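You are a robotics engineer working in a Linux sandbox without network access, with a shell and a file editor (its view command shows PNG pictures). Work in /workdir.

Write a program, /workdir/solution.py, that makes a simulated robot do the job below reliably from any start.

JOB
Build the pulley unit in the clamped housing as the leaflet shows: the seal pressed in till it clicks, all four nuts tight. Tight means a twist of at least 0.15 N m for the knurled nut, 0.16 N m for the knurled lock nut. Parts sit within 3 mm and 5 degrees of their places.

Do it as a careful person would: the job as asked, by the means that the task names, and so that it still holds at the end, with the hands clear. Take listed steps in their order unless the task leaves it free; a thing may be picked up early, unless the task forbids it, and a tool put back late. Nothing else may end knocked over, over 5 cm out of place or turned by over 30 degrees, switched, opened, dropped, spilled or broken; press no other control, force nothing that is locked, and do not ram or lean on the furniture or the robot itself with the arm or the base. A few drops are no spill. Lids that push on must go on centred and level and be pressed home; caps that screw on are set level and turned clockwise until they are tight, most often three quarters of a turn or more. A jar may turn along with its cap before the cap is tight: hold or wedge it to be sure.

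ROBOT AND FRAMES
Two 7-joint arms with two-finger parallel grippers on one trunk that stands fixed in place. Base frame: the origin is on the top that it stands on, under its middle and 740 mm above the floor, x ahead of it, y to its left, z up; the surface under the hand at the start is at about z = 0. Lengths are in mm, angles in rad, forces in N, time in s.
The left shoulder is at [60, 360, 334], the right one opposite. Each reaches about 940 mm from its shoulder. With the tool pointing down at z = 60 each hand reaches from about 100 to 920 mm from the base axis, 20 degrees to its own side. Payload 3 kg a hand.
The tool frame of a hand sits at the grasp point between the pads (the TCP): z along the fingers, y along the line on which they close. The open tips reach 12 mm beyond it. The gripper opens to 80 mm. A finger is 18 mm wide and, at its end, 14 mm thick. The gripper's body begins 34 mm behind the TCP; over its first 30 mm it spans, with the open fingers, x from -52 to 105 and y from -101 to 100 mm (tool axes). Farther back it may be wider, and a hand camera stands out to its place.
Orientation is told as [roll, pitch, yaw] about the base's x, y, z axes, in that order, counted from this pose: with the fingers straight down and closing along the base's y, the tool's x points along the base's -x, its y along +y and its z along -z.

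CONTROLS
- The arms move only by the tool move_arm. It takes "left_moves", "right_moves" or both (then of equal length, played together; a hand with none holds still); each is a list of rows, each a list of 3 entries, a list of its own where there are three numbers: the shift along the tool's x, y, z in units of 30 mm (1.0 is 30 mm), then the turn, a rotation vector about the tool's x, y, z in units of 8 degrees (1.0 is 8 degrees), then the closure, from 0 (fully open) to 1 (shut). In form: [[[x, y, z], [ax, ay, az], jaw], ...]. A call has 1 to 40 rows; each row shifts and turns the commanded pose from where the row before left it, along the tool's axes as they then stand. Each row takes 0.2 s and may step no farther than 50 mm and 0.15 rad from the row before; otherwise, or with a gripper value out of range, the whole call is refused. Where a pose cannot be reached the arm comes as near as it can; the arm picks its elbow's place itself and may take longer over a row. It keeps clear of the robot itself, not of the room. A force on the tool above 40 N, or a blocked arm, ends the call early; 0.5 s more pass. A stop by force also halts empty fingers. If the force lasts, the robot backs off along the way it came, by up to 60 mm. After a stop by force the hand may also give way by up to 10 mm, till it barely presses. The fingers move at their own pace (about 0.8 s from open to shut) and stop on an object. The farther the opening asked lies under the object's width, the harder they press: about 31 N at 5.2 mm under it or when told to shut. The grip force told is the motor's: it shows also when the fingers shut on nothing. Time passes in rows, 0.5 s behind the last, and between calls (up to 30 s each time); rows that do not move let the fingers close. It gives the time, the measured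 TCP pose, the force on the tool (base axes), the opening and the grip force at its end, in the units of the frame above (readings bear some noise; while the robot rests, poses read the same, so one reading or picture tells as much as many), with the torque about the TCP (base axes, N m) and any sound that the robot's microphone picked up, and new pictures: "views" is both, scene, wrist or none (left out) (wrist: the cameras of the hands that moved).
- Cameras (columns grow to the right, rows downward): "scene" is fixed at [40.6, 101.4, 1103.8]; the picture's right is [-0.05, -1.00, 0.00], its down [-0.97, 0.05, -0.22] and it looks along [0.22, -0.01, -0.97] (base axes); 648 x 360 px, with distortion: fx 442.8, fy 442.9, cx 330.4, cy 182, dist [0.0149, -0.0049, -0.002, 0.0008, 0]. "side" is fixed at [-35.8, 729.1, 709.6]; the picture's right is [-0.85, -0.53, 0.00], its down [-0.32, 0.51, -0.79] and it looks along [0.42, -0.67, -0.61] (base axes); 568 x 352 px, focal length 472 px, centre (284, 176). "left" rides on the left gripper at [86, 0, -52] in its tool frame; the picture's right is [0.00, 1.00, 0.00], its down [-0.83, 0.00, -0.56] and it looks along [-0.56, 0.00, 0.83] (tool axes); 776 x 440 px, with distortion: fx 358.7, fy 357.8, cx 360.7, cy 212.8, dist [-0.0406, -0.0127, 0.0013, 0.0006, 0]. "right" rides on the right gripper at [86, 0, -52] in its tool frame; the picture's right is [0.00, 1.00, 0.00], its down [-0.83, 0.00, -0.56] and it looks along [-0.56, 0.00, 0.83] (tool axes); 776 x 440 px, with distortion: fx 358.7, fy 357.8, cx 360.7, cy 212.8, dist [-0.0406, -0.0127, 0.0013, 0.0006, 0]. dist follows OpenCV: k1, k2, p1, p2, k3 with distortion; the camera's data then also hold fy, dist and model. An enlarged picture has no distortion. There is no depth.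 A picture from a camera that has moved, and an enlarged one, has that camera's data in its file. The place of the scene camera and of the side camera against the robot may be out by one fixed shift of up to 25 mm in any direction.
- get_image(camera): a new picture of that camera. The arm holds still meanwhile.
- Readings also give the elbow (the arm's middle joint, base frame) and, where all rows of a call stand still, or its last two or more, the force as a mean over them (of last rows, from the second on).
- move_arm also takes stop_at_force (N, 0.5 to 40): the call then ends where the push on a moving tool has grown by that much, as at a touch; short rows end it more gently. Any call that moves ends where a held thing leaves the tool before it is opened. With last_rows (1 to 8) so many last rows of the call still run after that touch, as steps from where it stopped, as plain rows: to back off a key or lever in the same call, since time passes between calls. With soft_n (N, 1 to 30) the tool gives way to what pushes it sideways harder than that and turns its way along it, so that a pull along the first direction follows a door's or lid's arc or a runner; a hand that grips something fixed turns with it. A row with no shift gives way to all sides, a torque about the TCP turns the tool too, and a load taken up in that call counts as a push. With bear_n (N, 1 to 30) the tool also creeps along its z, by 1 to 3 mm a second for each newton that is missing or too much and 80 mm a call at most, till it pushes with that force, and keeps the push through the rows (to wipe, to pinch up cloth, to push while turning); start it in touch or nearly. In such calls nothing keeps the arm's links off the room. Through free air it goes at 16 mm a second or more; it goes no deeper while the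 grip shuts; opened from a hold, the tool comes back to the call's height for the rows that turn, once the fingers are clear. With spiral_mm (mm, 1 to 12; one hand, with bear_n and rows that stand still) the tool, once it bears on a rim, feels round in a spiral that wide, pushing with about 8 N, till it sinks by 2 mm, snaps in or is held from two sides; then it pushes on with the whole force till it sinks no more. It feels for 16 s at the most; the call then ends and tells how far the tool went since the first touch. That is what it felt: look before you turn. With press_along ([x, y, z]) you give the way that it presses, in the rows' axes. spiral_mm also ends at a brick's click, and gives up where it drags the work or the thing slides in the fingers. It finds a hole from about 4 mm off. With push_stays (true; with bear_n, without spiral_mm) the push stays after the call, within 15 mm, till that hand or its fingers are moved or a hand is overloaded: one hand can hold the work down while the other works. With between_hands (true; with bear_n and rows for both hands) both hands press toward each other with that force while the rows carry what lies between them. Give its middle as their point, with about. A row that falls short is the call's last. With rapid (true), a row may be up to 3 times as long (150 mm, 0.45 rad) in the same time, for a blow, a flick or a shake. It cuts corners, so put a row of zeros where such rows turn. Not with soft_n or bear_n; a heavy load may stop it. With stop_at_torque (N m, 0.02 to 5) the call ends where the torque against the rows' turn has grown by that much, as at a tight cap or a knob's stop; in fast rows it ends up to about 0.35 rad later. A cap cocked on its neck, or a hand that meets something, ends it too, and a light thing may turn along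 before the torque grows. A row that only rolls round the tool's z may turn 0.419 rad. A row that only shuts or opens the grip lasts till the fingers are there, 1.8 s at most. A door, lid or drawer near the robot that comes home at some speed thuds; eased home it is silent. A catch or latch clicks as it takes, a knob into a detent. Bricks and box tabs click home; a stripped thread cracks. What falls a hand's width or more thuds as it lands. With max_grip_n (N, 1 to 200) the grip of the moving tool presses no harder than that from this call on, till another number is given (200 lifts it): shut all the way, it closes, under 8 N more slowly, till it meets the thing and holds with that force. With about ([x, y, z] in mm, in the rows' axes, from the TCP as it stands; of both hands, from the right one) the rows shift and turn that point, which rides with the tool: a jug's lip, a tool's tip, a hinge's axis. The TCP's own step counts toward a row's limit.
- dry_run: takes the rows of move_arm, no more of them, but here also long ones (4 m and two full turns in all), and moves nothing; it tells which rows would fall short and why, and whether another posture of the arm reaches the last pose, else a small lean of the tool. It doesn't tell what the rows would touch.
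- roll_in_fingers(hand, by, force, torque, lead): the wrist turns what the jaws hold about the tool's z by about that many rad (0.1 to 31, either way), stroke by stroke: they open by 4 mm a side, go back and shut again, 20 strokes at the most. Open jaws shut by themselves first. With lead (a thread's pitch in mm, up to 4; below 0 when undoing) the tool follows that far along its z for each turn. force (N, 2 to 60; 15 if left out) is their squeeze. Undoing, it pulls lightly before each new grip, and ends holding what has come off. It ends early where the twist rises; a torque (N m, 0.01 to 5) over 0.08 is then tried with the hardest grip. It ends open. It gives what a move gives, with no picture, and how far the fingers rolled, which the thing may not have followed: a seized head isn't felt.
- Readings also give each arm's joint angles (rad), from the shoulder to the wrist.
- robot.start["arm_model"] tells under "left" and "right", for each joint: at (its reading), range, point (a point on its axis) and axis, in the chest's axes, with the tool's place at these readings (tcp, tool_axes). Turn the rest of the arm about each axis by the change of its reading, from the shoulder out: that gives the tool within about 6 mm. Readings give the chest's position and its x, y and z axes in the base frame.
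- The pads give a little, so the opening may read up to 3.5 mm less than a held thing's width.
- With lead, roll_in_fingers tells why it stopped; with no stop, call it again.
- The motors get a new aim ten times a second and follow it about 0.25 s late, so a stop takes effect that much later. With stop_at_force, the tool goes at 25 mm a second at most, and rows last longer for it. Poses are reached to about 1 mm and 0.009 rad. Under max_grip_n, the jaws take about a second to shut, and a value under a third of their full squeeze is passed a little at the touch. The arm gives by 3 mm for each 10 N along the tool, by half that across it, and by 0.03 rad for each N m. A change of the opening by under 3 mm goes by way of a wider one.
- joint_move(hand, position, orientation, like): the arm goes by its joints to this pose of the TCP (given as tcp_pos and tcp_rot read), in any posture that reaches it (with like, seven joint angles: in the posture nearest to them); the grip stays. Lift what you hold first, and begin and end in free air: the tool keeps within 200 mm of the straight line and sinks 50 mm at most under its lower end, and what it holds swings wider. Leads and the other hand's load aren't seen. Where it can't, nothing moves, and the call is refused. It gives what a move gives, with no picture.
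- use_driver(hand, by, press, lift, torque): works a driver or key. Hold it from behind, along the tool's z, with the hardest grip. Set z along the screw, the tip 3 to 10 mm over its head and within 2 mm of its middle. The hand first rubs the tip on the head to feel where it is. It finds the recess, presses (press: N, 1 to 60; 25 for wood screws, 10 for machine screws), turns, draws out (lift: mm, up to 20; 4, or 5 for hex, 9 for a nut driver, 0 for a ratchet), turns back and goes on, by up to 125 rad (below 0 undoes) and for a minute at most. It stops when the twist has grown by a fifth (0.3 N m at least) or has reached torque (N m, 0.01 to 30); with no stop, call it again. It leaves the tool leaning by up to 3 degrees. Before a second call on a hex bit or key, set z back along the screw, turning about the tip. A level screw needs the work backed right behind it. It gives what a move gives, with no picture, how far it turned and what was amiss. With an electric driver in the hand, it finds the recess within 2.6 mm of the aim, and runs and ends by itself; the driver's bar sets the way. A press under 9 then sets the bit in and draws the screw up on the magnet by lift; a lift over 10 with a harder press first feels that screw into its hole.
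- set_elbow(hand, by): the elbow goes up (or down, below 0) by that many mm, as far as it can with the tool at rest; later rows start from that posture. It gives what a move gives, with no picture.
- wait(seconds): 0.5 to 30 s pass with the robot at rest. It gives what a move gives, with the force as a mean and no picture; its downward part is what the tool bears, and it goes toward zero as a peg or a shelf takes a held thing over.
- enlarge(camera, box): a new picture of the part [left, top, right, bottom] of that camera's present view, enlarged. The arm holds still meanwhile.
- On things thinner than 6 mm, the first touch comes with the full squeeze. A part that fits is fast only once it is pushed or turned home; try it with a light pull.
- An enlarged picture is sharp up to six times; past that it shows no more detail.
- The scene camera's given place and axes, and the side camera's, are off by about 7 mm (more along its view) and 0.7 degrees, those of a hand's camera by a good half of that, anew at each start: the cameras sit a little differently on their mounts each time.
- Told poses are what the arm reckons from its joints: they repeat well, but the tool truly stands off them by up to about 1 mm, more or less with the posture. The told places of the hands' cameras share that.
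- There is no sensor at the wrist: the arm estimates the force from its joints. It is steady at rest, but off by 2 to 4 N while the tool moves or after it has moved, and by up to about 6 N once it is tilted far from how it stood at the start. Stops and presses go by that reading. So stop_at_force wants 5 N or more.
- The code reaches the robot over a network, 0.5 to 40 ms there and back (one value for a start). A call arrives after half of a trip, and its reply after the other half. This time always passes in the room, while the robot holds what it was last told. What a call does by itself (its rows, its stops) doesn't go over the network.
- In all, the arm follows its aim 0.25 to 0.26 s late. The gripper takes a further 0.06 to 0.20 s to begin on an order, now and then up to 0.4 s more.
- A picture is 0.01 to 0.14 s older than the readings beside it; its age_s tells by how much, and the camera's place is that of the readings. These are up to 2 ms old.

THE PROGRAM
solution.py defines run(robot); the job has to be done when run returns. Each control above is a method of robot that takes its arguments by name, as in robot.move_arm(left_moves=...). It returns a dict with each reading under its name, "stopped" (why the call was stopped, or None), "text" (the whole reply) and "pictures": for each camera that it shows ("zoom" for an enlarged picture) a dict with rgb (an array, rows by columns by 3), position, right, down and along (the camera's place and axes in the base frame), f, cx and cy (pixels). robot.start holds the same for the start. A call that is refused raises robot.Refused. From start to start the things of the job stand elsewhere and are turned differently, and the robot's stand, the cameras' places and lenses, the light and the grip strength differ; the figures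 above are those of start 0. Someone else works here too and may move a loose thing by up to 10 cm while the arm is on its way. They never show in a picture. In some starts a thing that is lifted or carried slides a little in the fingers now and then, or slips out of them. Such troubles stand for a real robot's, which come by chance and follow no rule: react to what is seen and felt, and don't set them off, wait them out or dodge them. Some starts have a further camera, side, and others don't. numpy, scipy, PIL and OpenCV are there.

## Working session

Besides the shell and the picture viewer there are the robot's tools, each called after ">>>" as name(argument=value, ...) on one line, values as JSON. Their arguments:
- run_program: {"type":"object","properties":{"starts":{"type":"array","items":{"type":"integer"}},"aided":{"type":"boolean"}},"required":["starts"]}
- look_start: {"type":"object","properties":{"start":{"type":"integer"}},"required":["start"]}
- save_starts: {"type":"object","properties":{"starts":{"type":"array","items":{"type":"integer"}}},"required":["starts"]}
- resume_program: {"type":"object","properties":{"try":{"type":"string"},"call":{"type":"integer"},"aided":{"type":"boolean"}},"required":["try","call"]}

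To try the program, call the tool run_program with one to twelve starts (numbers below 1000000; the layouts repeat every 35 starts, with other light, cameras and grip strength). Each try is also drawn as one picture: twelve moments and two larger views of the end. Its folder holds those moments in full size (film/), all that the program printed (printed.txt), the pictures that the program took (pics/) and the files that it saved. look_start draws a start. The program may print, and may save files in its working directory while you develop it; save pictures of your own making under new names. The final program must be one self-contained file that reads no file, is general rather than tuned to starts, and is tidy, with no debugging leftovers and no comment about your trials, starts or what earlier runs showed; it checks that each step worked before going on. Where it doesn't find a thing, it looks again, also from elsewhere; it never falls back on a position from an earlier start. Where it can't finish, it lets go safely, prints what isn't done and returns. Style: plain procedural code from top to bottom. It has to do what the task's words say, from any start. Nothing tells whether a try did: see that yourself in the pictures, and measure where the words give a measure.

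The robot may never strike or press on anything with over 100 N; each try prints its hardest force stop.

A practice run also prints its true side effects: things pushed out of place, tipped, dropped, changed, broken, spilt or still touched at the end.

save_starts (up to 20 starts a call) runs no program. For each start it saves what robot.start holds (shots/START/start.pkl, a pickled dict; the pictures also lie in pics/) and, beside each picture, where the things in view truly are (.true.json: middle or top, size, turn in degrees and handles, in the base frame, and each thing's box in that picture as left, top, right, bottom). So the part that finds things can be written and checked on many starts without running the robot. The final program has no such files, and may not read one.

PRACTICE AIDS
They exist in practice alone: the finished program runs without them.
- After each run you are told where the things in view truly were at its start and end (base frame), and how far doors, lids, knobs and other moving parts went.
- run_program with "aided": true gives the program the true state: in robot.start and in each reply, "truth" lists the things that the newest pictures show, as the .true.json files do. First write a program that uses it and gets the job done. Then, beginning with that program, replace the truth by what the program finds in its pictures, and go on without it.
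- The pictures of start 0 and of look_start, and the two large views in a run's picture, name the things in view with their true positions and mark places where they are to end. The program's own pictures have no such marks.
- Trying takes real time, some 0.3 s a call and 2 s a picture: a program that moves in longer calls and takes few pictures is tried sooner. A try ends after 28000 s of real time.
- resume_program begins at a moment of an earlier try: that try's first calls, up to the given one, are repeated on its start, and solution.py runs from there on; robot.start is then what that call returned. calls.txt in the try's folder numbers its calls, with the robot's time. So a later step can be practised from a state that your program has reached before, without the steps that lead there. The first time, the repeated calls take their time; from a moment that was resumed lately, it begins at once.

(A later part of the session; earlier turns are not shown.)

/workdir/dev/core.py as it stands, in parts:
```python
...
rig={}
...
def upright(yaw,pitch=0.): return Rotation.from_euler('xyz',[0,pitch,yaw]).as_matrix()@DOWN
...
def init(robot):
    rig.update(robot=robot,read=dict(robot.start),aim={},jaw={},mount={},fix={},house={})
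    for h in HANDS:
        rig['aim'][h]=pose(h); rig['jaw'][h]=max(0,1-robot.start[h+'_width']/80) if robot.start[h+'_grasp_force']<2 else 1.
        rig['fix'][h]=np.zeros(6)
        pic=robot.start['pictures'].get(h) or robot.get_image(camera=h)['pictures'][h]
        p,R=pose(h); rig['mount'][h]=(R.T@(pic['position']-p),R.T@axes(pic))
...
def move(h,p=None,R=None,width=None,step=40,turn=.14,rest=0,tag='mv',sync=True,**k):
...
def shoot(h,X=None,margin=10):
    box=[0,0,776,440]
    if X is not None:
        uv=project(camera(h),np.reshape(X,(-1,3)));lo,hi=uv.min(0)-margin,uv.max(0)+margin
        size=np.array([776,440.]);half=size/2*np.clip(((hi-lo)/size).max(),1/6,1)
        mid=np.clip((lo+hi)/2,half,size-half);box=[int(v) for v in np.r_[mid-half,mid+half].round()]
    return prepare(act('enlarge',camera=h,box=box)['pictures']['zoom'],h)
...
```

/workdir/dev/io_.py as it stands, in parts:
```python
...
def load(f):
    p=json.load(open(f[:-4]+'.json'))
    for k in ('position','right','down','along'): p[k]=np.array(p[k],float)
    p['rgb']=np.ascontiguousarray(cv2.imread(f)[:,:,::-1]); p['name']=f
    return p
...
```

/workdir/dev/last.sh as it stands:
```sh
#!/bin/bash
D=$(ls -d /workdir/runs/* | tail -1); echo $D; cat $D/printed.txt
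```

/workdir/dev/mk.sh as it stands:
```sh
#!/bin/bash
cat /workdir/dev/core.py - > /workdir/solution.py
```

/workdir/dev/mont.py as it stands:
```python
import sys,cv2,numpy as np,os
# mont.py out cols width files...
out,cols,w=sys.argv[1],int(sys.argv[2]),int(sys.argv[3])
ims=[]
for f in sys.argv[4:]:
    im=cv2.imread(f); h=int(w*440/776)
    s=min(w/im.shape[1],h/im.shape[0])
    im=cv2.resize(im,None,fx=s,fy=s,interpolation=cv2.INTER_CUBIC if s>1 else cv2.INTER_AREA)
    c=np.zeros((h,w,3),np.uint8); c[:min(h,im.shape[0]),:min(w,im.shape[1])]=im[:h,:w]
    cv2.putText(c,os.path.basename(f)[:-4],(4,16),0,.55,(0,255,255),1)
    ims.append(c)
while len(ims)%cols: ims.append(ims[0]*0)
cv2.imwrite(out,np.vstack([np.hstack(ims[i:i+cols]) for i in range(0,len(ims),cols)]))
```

```bash
cd /workdir; dev/last.sh | cut -c1-250; R=$(ls -d runs/* | tail -1); python dev/mont.py tmp/m.png 3 640 $(ls $R/pics/*.png | tail -6)
```

```text
/workdir/runs/017_start0
2 mv l p[299.5 560.2 349.8] rot[-0.002, -0.004, -0.002] e[-0.5  0.2 -0.2] F[0.4, 1.0, 0.0] T[-0.19, -0.09, -0.01] w79.9/0.0
4 mv r p[ 398.8 -360.2  329.3] rot[0.004, -0.003, 0.0] e[-1.2 -0.2 -0.7] F[-1.1, 0.6, -1.1] T[0.02, -0.01, -0.1] w79.9/0.1
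6 mv r p[3.004e+02 1.000e-01 2.999e+02] rot[-0.003, -0.002, -0.002] e[ 0.4  0.1 -0.1] F[-1.6, -1.1, -2.0] T[0.21, -0.04, 0.0] w79.9/0.1
20 220 every row is in reach
20 180 every row is in reach
20 140 every row is in reach
20 100 right hand would fall short: row 2 (row 2: the arm would meet the robot's body; short by 38.0 mm and 0.0 rad; no clear posture reaches the last pose from here)
20 60 right hand would fall short: row 2 (row 2: the arm would meet the robot's body; short by 77.0 mm and 0.0 rad; no clear posture reaches the last pose from here)
20 20 right hand would fall short: row 2 (row 2: the arm would meet the robot's body; short by 117.0 mm and 0.0 rad; no clear posture reaches the last pose from here)
150 220 every row is in reach
150 180 every row is in reach
150 140 every row is in reach
150 100 every row is in reach
150 60 right hand would fall short: row 2 (row 2: the arm would meet the robot's body; short by 41.0 mm and 0.0 rad; no clear posture reaches the last pose from here; it does with the tool turned by [0.0, 0.
150 20 right hand would fall short: row 2 (row 2: the arm would meet the robot's body; short by 80.0 mm and 0.0 rad; no clear posture reaches the last pose from here)
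300 220 every row is in reach
300 180 every row is in reach
300 140 every row is in reach
300 100 every row is in reach
300 60 right hand would fall short: row 2 (row 2: the arm would meet the robot's body; short by 6.0 mm and 0.0 rad; no clear posture reaches the last pose from here; it does with the tool turned by [-0.192, 
300 20 right hand would fall short: row 2 (row 2: the arm would meet the robot's body; short by 45.0 mm and 0.0 rad; no clear posture reaches the last pose from here)
450 220 every row is in reach
450 180 every row is in reach
450 140 every row is in reach
450 100 every row is in reach
450 60 every row is in reach
450 20 right hand would fall short: row 2 (row 2: the arm would meet the robot's body; short by 12.0 mm and 0.0 rad; no clear posture reaches the last pose from here; it does with the tool turned by [-0.192,
0 right hand would fall short: row 2, 3 (row 2: the arm would meet the other arm; short by 91.0 mm and 0.0 rad; no clear posture reaches the last pose from here)
1.57 right hand would fall short: row 2, 3 (row 2: the arm would meet the other arm; short by 75.0 mm and 0.279 rad; no clear posture reaches the last pose from here; it does with the tool turned by [0.367
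3 right hand would fall short: row 2, 3 (row 2: the arm would meet the other arm; short by 77.0 mm and 0.541 rad; no clear posture reaches the last pose from here)
9 mv r p[ 3.804e+02 -1.000e-01  2.993e+02] rot[0.002, -0.493, 0.004] e[ 0.4 -0.1 -0.7] F[-1.8, 1.3, -0.9] T[-0.2, -0.18, -0.18] w79.9/0.1
10 mv r p[379.4   0.4 400. ] rot[-0.002, -1.0, -0.003] e[-0.6  0.4  0. ] F[-4.0, 1.3, 0.7] T[-0.13, -0.06, -0.34] w79.9/0.0
13 mv r p[380.1   0.7 400.1] rot[0.0, -0.003, 0.005] e[0.1 0.7 0.1] F[-1.5, 1.7, -1.7] T[-0.28, -0.13, 0.07] w79.9/0.0
18 mv r p[380.2   0.8 350.1] rot[0.003, 0.004, -3.141] e[0.2 0.8 0.1] F[-0.2, -0.1, -0.4] T[0.09, -0.06, 0.02] w79.9/0.0
19 mv r p[ 3.497e+02 -3.000e-01  3.495e+02] rot[-0.004, -0.204, 3.138] e[-0.3 -0.3 -0.5] F[0.1, -1.2, 0.0] T[0.2, 0.07, -0.01] w79.9/0.0
22 mv r p[350.4  -0.6 349.6] rot[0.003, 0.002, 1.568] e[ 0.4 -0.6 -0.4] F[-0.9, -0.1, -0.9] T[0.02, -0.1, 0.08] w79.9/0.1
24 mv r p[ 183.1 -102.8  342.9] rot[0.002, 0.007, 1.56] e[83.1 47.2 -7.1] F[1.0, -0.1, -0.8] T[0.1, 0.16, 0.05] w79.9/0.2 the right upper arm leant on something, up to 144 N hardest press of base, trunk or arm so far: 140 N stopped in row 7 (right ha
```

View /workdir/tmp/m.png

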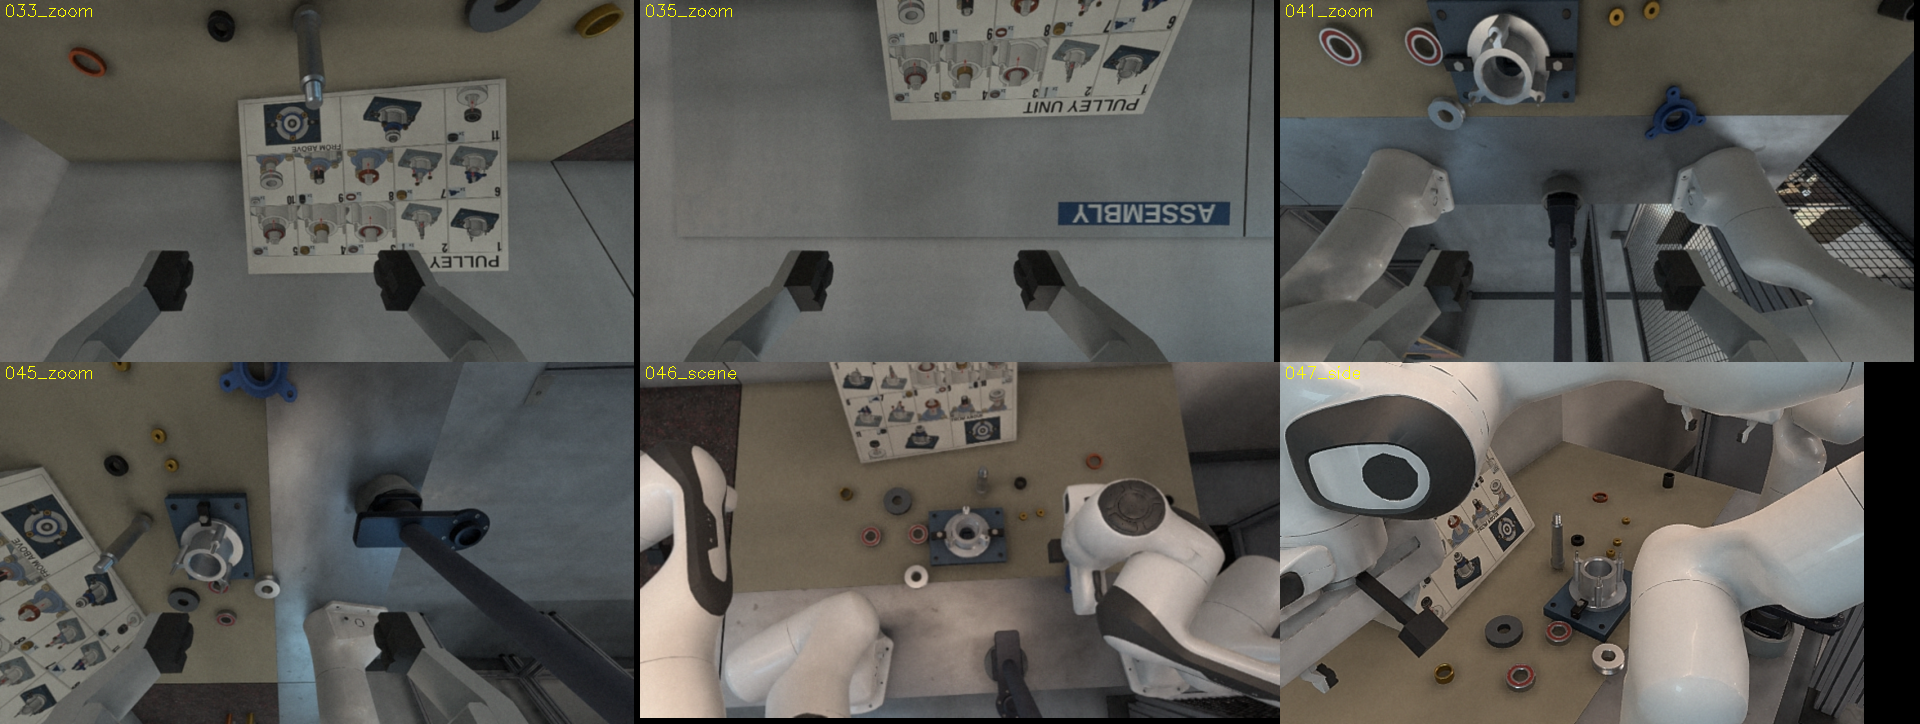

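```bash
cd /workdir; tail -6 runs/017_start0/calls.txt; dev/mk.sh <<'E'
def run(robot):
    init(robot);h='right'
    print(robot.start['right_elbow'],robot.start['right_joint angles'])
    move(h,[450,-200,350],upright(1.5));print(rig['read']['right_elbow'])
    for h,s in(('right',-1),('left',1)):
        move(h,[520,s*360,420],upright(-s*1.5))
        for yaw,pitch in((np.pi,-.5),(np.pi,-1.),(np.pi+.6,-.8),(np.pi-.9,-.8)):
            move(h,[520,s*360,450],upright(-s*yaw,pitch),rest=2);shoot(h);print(rig['read'][h+'_elbow'])
        move(h,[520,s*360,450],upright(-s*1.5))
E
```

```text
38 19.2 s enlarge
39 22.2 s move_arm
40 24.4 s move_arm
41 24.4 s enlarge
42 24.4 s get_image
43 24.4 s get_image
```

>>> resume_program(try="017_start0", call=41)

```text
start 0: the program ran to its end; ended at 56 s after 23 calls; force stops 0; side effects: none; picture: runs/018_start0/film.png
truly, at the start (base frame, mm): shaft middle [441.0, 30.0, 73.0], turned -3.0 degrees; ball bearing middle [328.0, 198.0, 8.0], turned 32.0 degrees; ball bearing middle [329.0, 318.0, 8.0], turned -62.0 degrees; brass spacer middle [447.0, 383.0, 8.0], turned -171.0 degrees; blue cover middle [199.0, -194.0, 12.0], turned 51.0 degrees; black sleeve middle [376.0, -437.0, 18.0], turned 154.0 degrees; belt pulley middle [218.0, 205.0, 10.0], turned 134.0 degrees; knurled nut middle [393.0, -210.0, 6.0], turned 105.0 degrees; knurled nut middle [370.0, -118.0, 6.0], turned 27.0 degrees; knurled nut middle [363.0, -73.0, 6.0], turned 175.0 degrees; shaft seal middle [505.0, -275.0, 5.0], turned 173.0 degrees; knurled lock nut middle [453.0, -74.0, 7.0], turned -37.0 degrees; leaflet middle [651.0, 146.0, 133.0], turned -84.0 degrees; shaft holder middle [420.0, 249.0, 8.0], turned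 -90.0 degrees
truly, at the end (base frame, mm): shaft middle [441.0, 30.0, 73.0], turned -3.0 degrees; ball bearing middle [328.0, 198.0, 8.0], turned 32.0 degrees; ball bearing middle [329.0, 318.0, 8.0], turned -62.0 degrees; brass spacer middle [447.0, 383.0, 8.0], turned -171.0 degrees; blue cover middle [199.0, -194.0, 12.0], turned 51.0 degrees; black sleeve middle [376.0, -437.0, 18.0], turned 154.0 degrees; belt pulley middle [218.0, 205.0, 10.0], turned 134.0 degrees; knurled nut middle [393.0, -210.0, 6.0], turned 105.0 degrees; knurled nut middle [370.0, -118.0, 6.0], turned 27.0 degrees; knurled nut middle [363.0, -73.0, 6.0], turned 175.0 degrees; shaft seal middle [505.0, -275.0, 5.0], turned 173.0 degrees; knurled lock nut middle [453.0, -74.0, 7.0], turned -37.0 degrees; leaflet middle [651.0, 146.0, 133.0], turned -84.0 degrees
[ 449.9 -200.7  350.9] rot[0.002, -0.003, 1.506] e[-0.1 -0.7  0.9] F[0.4, -1.1, -2.5] T[-0.04, -0.03, 0.07] w79.9/0.2 the right upper arm leant on something, up to 6 N hardest press of base, trunk or arm so far: 140 N
[23.8, -393.9, 657.1]
28 mv r p[ 518.8 -360.3  420.8] rot[0.0, -0.004, 1.498] e[-1.2 -0.3  0.8] F[-0.1, -0.3, -2.5] T[-0.08, 0.06, -0.11] w79.9/0.0 hardest press of base, trunk or arm so far: 140 N
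32 mv r p[ 520.1 -358.8  449.4] rot[0.011, -0.496, 3.131] e[ 0.1  1.2 -0.6] F[1.0, 0.9, -1.8] T[-0.01, 0.3, 0.24] w79.9/0.1 hardest press of base, trunk or arm so far: 140 N
[148.8, -355.9, 647.9]
34 mv r p[ 520.  -360.2  450.4] rot[-0.016, -0.997, -3.131] e[ 0.  -0.2  0.4] F[2.1, -0.5, 0.6] T[0.08, 0.08, 0.06] w79.9/0.1 hardest press of base, trunk or arm so far: 140 N
[258.0, -318.1, 590.0]
36 mv r p[ 520.1 -359.9  449.6] rot[0.004, -0.805, -2.54] e[ 0.1  0.1 -0.4] F[-1.0, 0.1, -3.5] T[0.0, 0.11, -0.02] w79.9/0.0 hardest press of base, trunk or arm so far: 140 N
[188.1, -338.0, 634.0]
39 mv r p[ 520.6 -360.4  449.7] rot[0.005, -0.803, 2.236] e[ 0.6 -0.4 -0.3] F[0.5, -2.0, -1.4] T[0.15, 0.08, -0.05] w79.9/0.1 hardest press of base, trunk or arm so far: 140 N
[159.1, -381.0, 645.0]
41 mv r p[ 519.6 -359.9  450.5] rot[-0.005, -0.004, 1.501] e[-0.4  0.1  0.5] F[0.8, -0.1, -2.0] T[0.06, 0.15, 0.03] w79.9/0.1 hardest press of base, trunk or arm so far: 140 N
44 mv l p[519.6 359.2 420.8] rot[0.0, -0.004, -1.499] e[-0.4 -0.8  0.8] F[0.8, 1.6, 1.1] T[-0.46, 0.11, -0.01] w79.9/0.1 hardest press of base, trunk or arm so far: 140 N
47 mv l p[520.3 360.3 450.4] rot[0.001, -0.501, -3.139] e[0.3 0.3 0.4] F[2.2, 1.2, -0.2] T[-0.33, 0.2, -0.08] w79.9/0.1 hardest press of base, trunk or arm so far: 140 N
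[150.1, 358.0, 648.0]
49 mv l p[519.8 360.1 449.4] rot[-0.007, -1.0, -3.141] e[-0.2  0.1 -0.6] F[1.3, 2.1, -0.2] T[-0.24, 0.05, 0.12] w79.9/0.0 hardest press of base, trunk or arm so far: 140 N
[256.1, 339.0, 594.2]
51 mv l p[520.2 360.4 450.4] rot[0.0, -0.801, 2.545] e[0.2 0.4 0.4] F[0.7, 2.2, -0.1] T[-0.23, -0.08, 0.12] w79.9/0.1 hardest press of base, trunk or arm so far: 140 N
[187.9, 338.8, 634.1]
54 mv l p[519.8 360.1 450.5] rot[-0.005, -0.801, -2.243] e[-0.2  0.1  0.5] F[3.2, 1.6, 1.6] T[-0.25, 0.1, -0.06] w79.9/0.0 hardest press of base, trunk or arm so far: 140 N
[157.9, 380.0, 645.0]
56 mv l p[519.7 360.1 450.3] rot[0.009, -0.005, -1.494] e[-0.3  0.1  0.3] F[1.2, 2.5, 0.9] T[-0.31, 0.19, -0.02] w79.9/0.1 hardest press of base, trunk or arm so far: 140 N
```

```bash
cd /workdir; dev/last.sh | cut -c1-250; R=$(ls -d runs/* | tail -1); python dev/mont.py tmp/m.png 3 640 $(ls $R/pics/*zoom.png | tail -8)
```

```text
/workdir/runs/018_start0
[-89.9, -494.1, 591.0] [0.833, -0.909, 0.255, 2.782, 0.208, 1.265, -0.634]
27 mv r p[ 449.9 -200.7  350.9] rot[0.002, -0.003, 1.506] e[-0.1 -0.7  0.9] F[0.4, -1.1, -2.5] T[-0.04, -0.03, 0.07] w79.9/0.2 the right upper arm leant on something, up to 6 N hardest press of base, trunk or arm so far: 140 N
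[23.8, -393.9, 657.1]
28 mv r p[ 518.8 -360.3  420.8] rot[0.0, -0.004, 1.498] e[-1.2 -0.3  0.8] F[-0.1, -0.3, -2.5] T[-0.08, 0.06, -0.11] w79.9/0.0 hardest press of base, trunk or arm so far: 140 N
32 mv r p[ 520.1 -358.8  449.4] rot[0.011, -0.496, 3.131] e[ 0.1  1.2 -0.6] F[1.0, 0.9, -1.8] T[-0.01, 0.3, 0.24] w79.9/0.1 hardest press of base, trunk or arm so far: 140 N
[148.8, -355.9, 647.9]
34 mv r p[ 520.  -360.2  450.4] rot[-0.016, -0.997, -3.131] e[ 0.  -0.2  0.4] F[2.1, -0.5, 0.6] T[0.08, 0.08, 0.06] w79.9/0.1 hardest press of base, trunk or arm so far: 140 N
[258.0, -318.1, 590.0]
36 mv r p[ 520.1 -359.9  449.6] rot[0.004, -0.805, -2.54] e[ 0.1  0.1 -0.4] F[-1.0, 0.1, -3.5] T[0.0, 0.11, -0.02] w79.9/0.0 hardest press of base, trunk or arm so far: 140 N
[188.1, -338.0, 634.0]
39 mv r p[ 520.6 -360.4  449.7] rot[0.005, -0.803, 2.236] e[ 0.6 -0.4 -0.3] F[0.5, -2.0, -1.4] T[0.15, 0.08, -0.05] w79.9/0.1 hardest press of base, trunk or arm so far: 140 N
[159.1, -381.0, 645.0]
41 mv r p[ 519.6 -359.9  450.5] rot[-0.005, -0.004, 1.501] e[-0.4  0.1  0.5] F[0.8, -0.1, -2.0] T[0.06, 0.15, 0.03] w79.9/0.1 hardest press of base, trunk or arm so far: 140 N
44 mv l p[519.6 359.2 420.8] rot[0.0, -0.004, -1.499] e[-0.4 -0.8  0.8] F[0.8, 1.6, 1.1] T[-0.46, 0.11, -0.01] w79.9/0.1 hardest press of base, trunk or arm so far: 140 N
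47 mv l p[520.3 360.3 450.4] rot[0.001, -0.501, -3.139] e[0.3 0.3 0.4] F[2.2, 1.2, -0.2] T[-0.33, 0.2, -0.08] w79.9/0.1 hardest press of base, trunk or arm so far: 140 N
[150.1, 358.0, 648.0]
49 mv l p[519.8 360.1 449.4] rot[-0.007, -1.0, -3.141] e[-0.2  0.1 -0.6] F[1.3, 2.1, -0.2] T[-0.24, 0.05, 0.12] w79.9/0.0 hardest press of base, trunk or arm so far: 140 N
[256.1, 339.0, 594.2]
51 mv l p[520.2 360.4 450.4] rot[0.0, -0.801, 2.545] e[0.2 0.4 0.4] F[0.7, 2.2, -0.1] T[-0.23, -0.08, 0.12] w79.9/0.1 hardest press of base, trunk or arm so far: 140 N
[187.9, 338.8, 634.1]
54 mv l p[519.8 360.1 450.5] rot[-0.005, -0.801, -2.243] e[-0.2  0.1  0.5] F[3.2, 1.6, 1.6] T[-0.25, 0.1, -0.06] w79.9/0.0 hardest press of base, trunk or arm so far: 140 N
[157.9, 380.0, 645.0]
56 mv l p[519.7 360.1 450.3] rot[0.009, -0.005, -1.494] e[-0.3  0.1  0.3] F[1.2, 2.5, 0.9] T[-0.31, 0.19, -0.02] w79.9/0.1 hardest press of base, trunk or arm so far: 140 N
```

View /workdir/tmp/m.png

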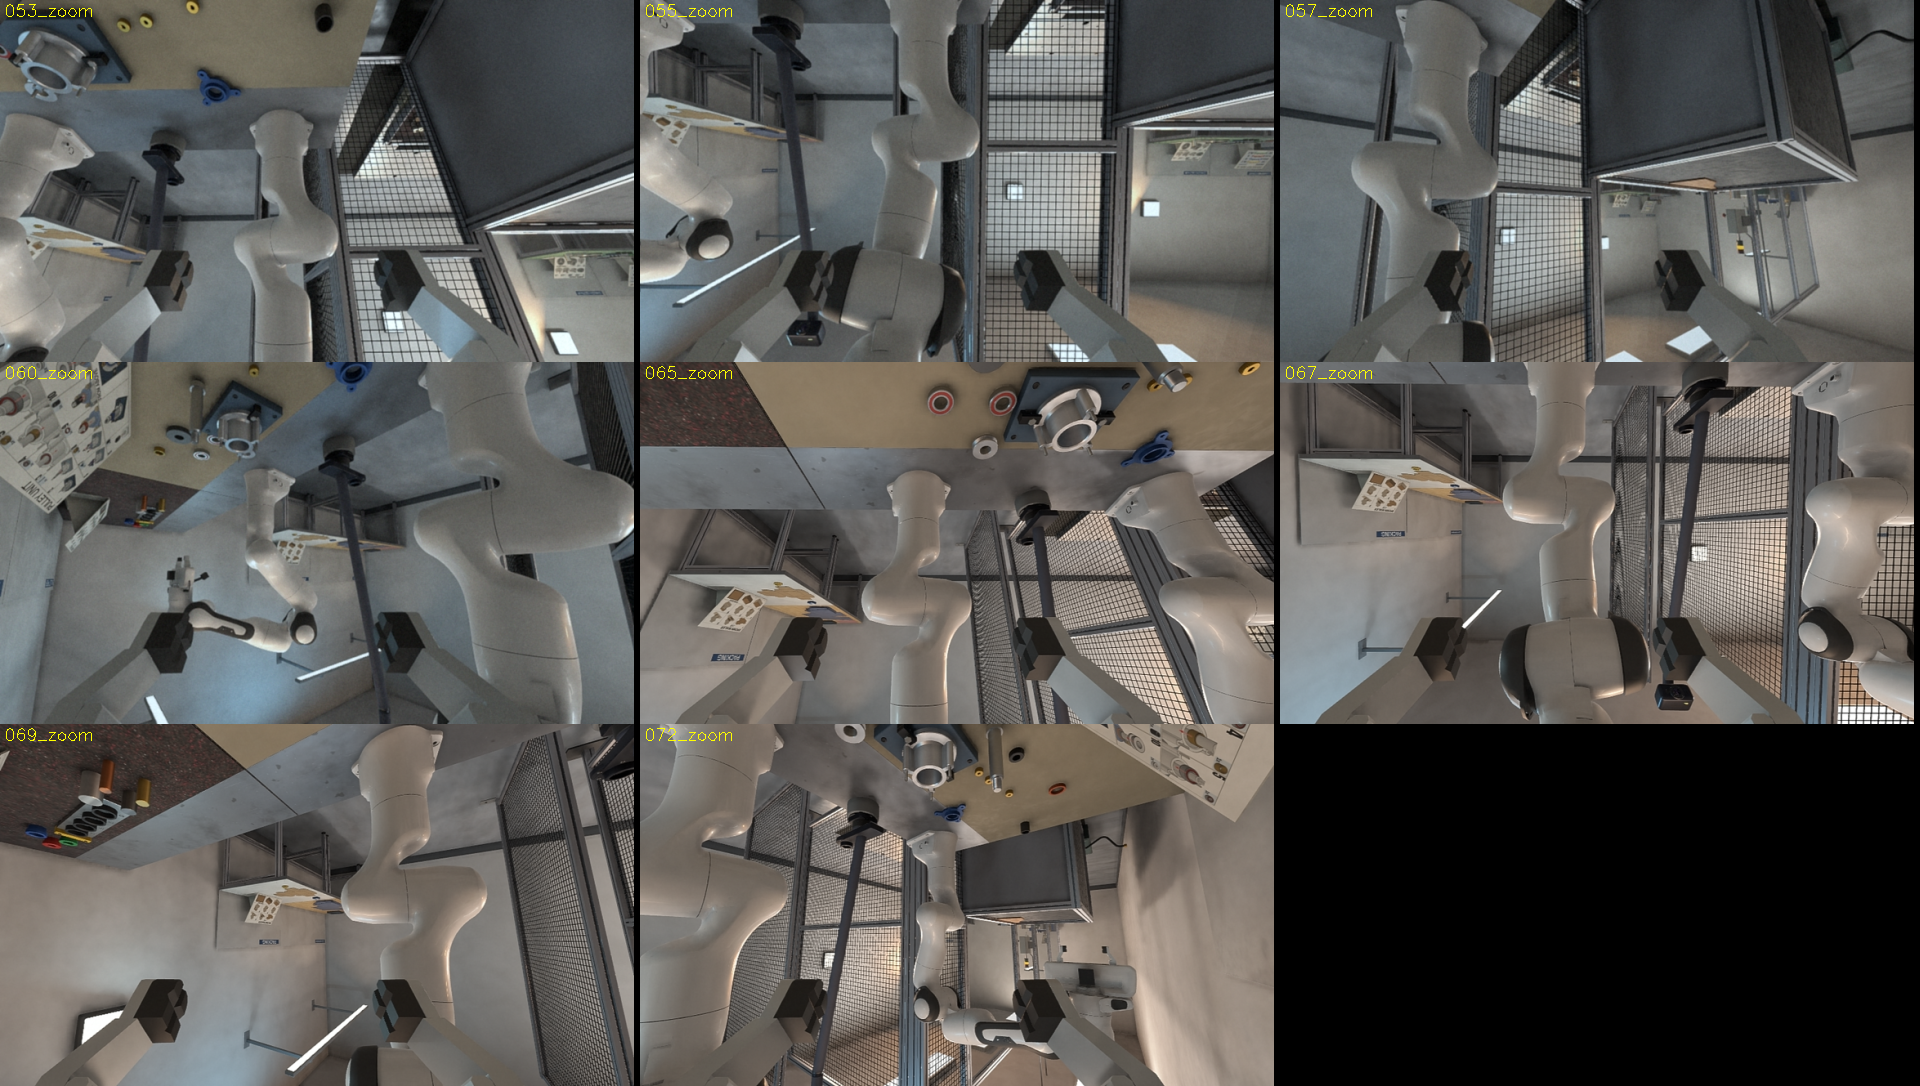

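```bash
cd /workdir; python dev/mont.py tmp/m.png 4 490 $(for s in 0 1 2 3 6 7 8 11 13 18 22 24 26 28 31 34; do echo shots/$s/pics/000_scene.png; done); python - <<'E'
import pickle
for s in range(35):
    d=pickle.load(open(f'shots/{s}/start.pkl','rb'));print(s,d['right_elbow'],d['left_elbow'],d['right_tcp_pos'],d['left_tcp_pos'],d['chest position'],'side' in d['pictures'])
E
```

```text
0 [159.0, -300.9, 638.9] [-4.9, 344.1, 653.8] [558.2, -47.0, 351.2] [444.3, 470.4, 342.9] [0.2, -0.0, 334.0] True
1 [-50.0, -367.1, 641.2] [170.0, 301.0, 636.1] [426.7, -345.6, 384.2] [569.9, 70.3, 309.5] [0.1, 0.0, 333.9] True
2 [191.1, -291.0, 624.9] [18.0, 360.1, 658.0] [593.0, -61.8, 300.5] [462.2, 301.2, 293.9] [-0.0, 0.0, 334.1] True
3 [-63.0, -372.1, 635.9] [194.0, 305.0, 627.0] [416.3, -362.4, 393.9] [626.9, 112.1, 344.6] [-0.1, 0.2, 333.9] True
4 [221.0, -313.0, 613.9] [15.0, 360.9, 657.0] [658.8, -162.3, 289.8] [480.8, 340.2, 345.6] [0.1, -0.1, 334.0] True
5 [195.8, -312.9, 627.0] [72.2, 353.9, 659.8] [632.3, -138.6, 330.1] [521.2, 322.4, 302.5] [-0.1, -0.2, 334.2] True
6 [55.1, -350.0, 660.1] [29.2, 358.0, 658.8] [491.0, -162.2, 384.0] [483.5, 295.3, 322.5] [-0.1, 0.2, 334.0] True
7 [155.9, -304.9, 641.0] [2.1, 341.1, 654.9] [547.2, -64.0, 307.2] [453.3, 496.0, 390.6] [0.2, -0.0, 334.0] True
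8 [85.0, -345.0, 658.9] [-11.1, 362.9, 653.0] [530.3, -177.7, 389.0] [452.7, 253.7, 387.9] [0.0, -0.2, 333.9] True
9 [146.0, -301.9, 644.2] [14.8, 352.0, 657.0] [527.8, -31.9, 336.3] [467.3, 420.5, 318.7] [0.2, 0.1, 334.1] True
10 [224.0, -288.0, 607.1] [65.9, 361.1, 660.8] [641.8, -82.5, 293.2] [492.8, 485.0, 287.1] [-0.0, 0.2, 334.1] True
11 [189.2, -316.0, 631.0] [107.0, 346.0, 657.0] [623.7, -147.1, 319.2] [547.5, 240.7, 304.1] [0.0, -0.1, 333.9] True
12 [108.9, -331.2, 655.9] [6.9, 352.0, 655.9] [483.7, -35.7, 393.1] [466.3, 423.0, 336.6] [-0.0, 0.1, 334.1] True
13 [90.8, -346.0, 659.1] [101.1, 348.1, 658.0] [536.7, -210.2, 345.8] [566.6, 260.1, 377.9] [0.1, -0.1, 334.0] True
14 [132.0, -296.0, 646.0] [22.9, 336.1, 658.0] [484.8, 25.7, 384.1] [434.2, 512.8, 293.5] [0.1, -0.1, 334.0] True
15 [231.9, -302.0, 606.1] [40.9, 358.0, 659.9] [679.7, -134.2, 357.4] [487.8, 354.8, 293.2] [-0.0, 0.0, 334.0] True
16 [7.0, -357.0, 656.1] [133.9, 347.9, 652.2] [460.6, -279.0, 322.1] [599.2, 277.6, 357.8] [-0.1, -0.0, 334.0] True
17 [87.0, -343.1, 658.9] [-6.7, 362.0, 654.1] [510.3, -168.1, 319.9] [452.3, 250.4, 368.4] [-0.1, -0.1, 334.0] True
18 [115.1, -339.8, 655.1] [72.1, 355.1, 659.8] [567.4, -190.6, 392.8] [545.2, 303.6, 392.0] [0.1, -0.0, 334.1] True
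19 [199.1, -307.0, 625.0] [12.0, 360.0, 657.1] [631.3, -122.7, 325.4] [467.6, 328.4, 315.0] [-0.0, -0.0, 333.9] True
20 [106.2, -344.0, 656.8] [71.9, 356.0, 659.9] [548.1, -227.8, 316.6] [541.9, 334.5, 366.0] [0.1, 0.1, 333.9] True
21 [181.1, -324.7, 635.1] [56.1, 359.0, 661.1] [636.2, -175.1, 388.8] [518.4, 369.6, 333.7] [-0.0, 0.0, 334.1] True
22 [34.0, -348.8, 658.7] [172.1, 333.0, 640.0] [474.6, -210.5, 333.1] [613.9, 214.9, 300.4] [-0.0, -0.1, 333.9] True
23 [75.1, -348.0, 660.0] [83.2, 346.7, 660.0] [513.0, -215.3, 320.2] [534.6, 207.2, 372.3] [-0.2, 0.1, 333.9] True
24 [78.1, -353.9, 660.0] [108.1, 329.1, 656.0] [528.5, -316.7, 305.1] [517.2, 95.4, 360.3] [-0.1, -0.0, 333.9] True
25 [171.0, -258.0, 624.1] [-46.2, 341.0, 642.0] [512.4, 73.7, 355.1] [416.3, 460.7, 384.6] [0.2, 0.0, 333.9] True
26 [122.1, -325.1, 653.0] [48.0, 357.0, 660.1] [529.2, -106.5, 324.9] [489.6, 435.5, 297.3] [0.2, 0.0, 334.0] True
27 [187.2, -311.0, 631.1] [32.0, 360.0, 659.0] [626.9, -120.5, 391.2] [496.8, 315.4, 348.6] [-0.1, 0.2, 334.2] True
28 [71.0, -346.0, 660.1] [70.0, 363.0, 659.8] [497.1, -134.1, 389.7] [535.7, 442.6, 375.5] [0.2, 0.0, 334.0] True
29 [110.8, -336.1, 656.1] [13.1, 360.9, 656.9] [537.1, -161.8, 324.6] [479.6, 341.7, 346.5] [0.0, 0.1, 334.2] True
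30 [62.1, -350.0, 659.8] [117.9, 343.9, 655.0] [496.7, -265.0, 285.1] [576.4, 231.6, 362.5] [-0.0, -0.1, 334.0] True
31 [215.0, -305.0, 616.1] [7.2, 364.1, 656.0] [649.3, -125.4, 318.6] [481.7, 326.9, 386.4] [0.1, 0.0, 333.9] True
32 [181.1, -318.1, 634.0] [94.0, 353.9, 659.1] [611.0, -148.8, 307.9] [547.5, 301.5, 316.7] [-0.1, 0.1, 333.8] True
33 [160.0, -307.9, 640.9] [78.1, 355.0, 660.0] [570.8, -81.7, 338.6] [538.3, 316.0, 332.2] [0.1, 0.2, 334.0] True
34 [-60.0, -342.9, 637.2] [162.2, 296.0, 638.0] [400.9, -394.5, 317.3] [549.5, 40.7, 317.7] [-0.0, 0.1, 333.8] True
```

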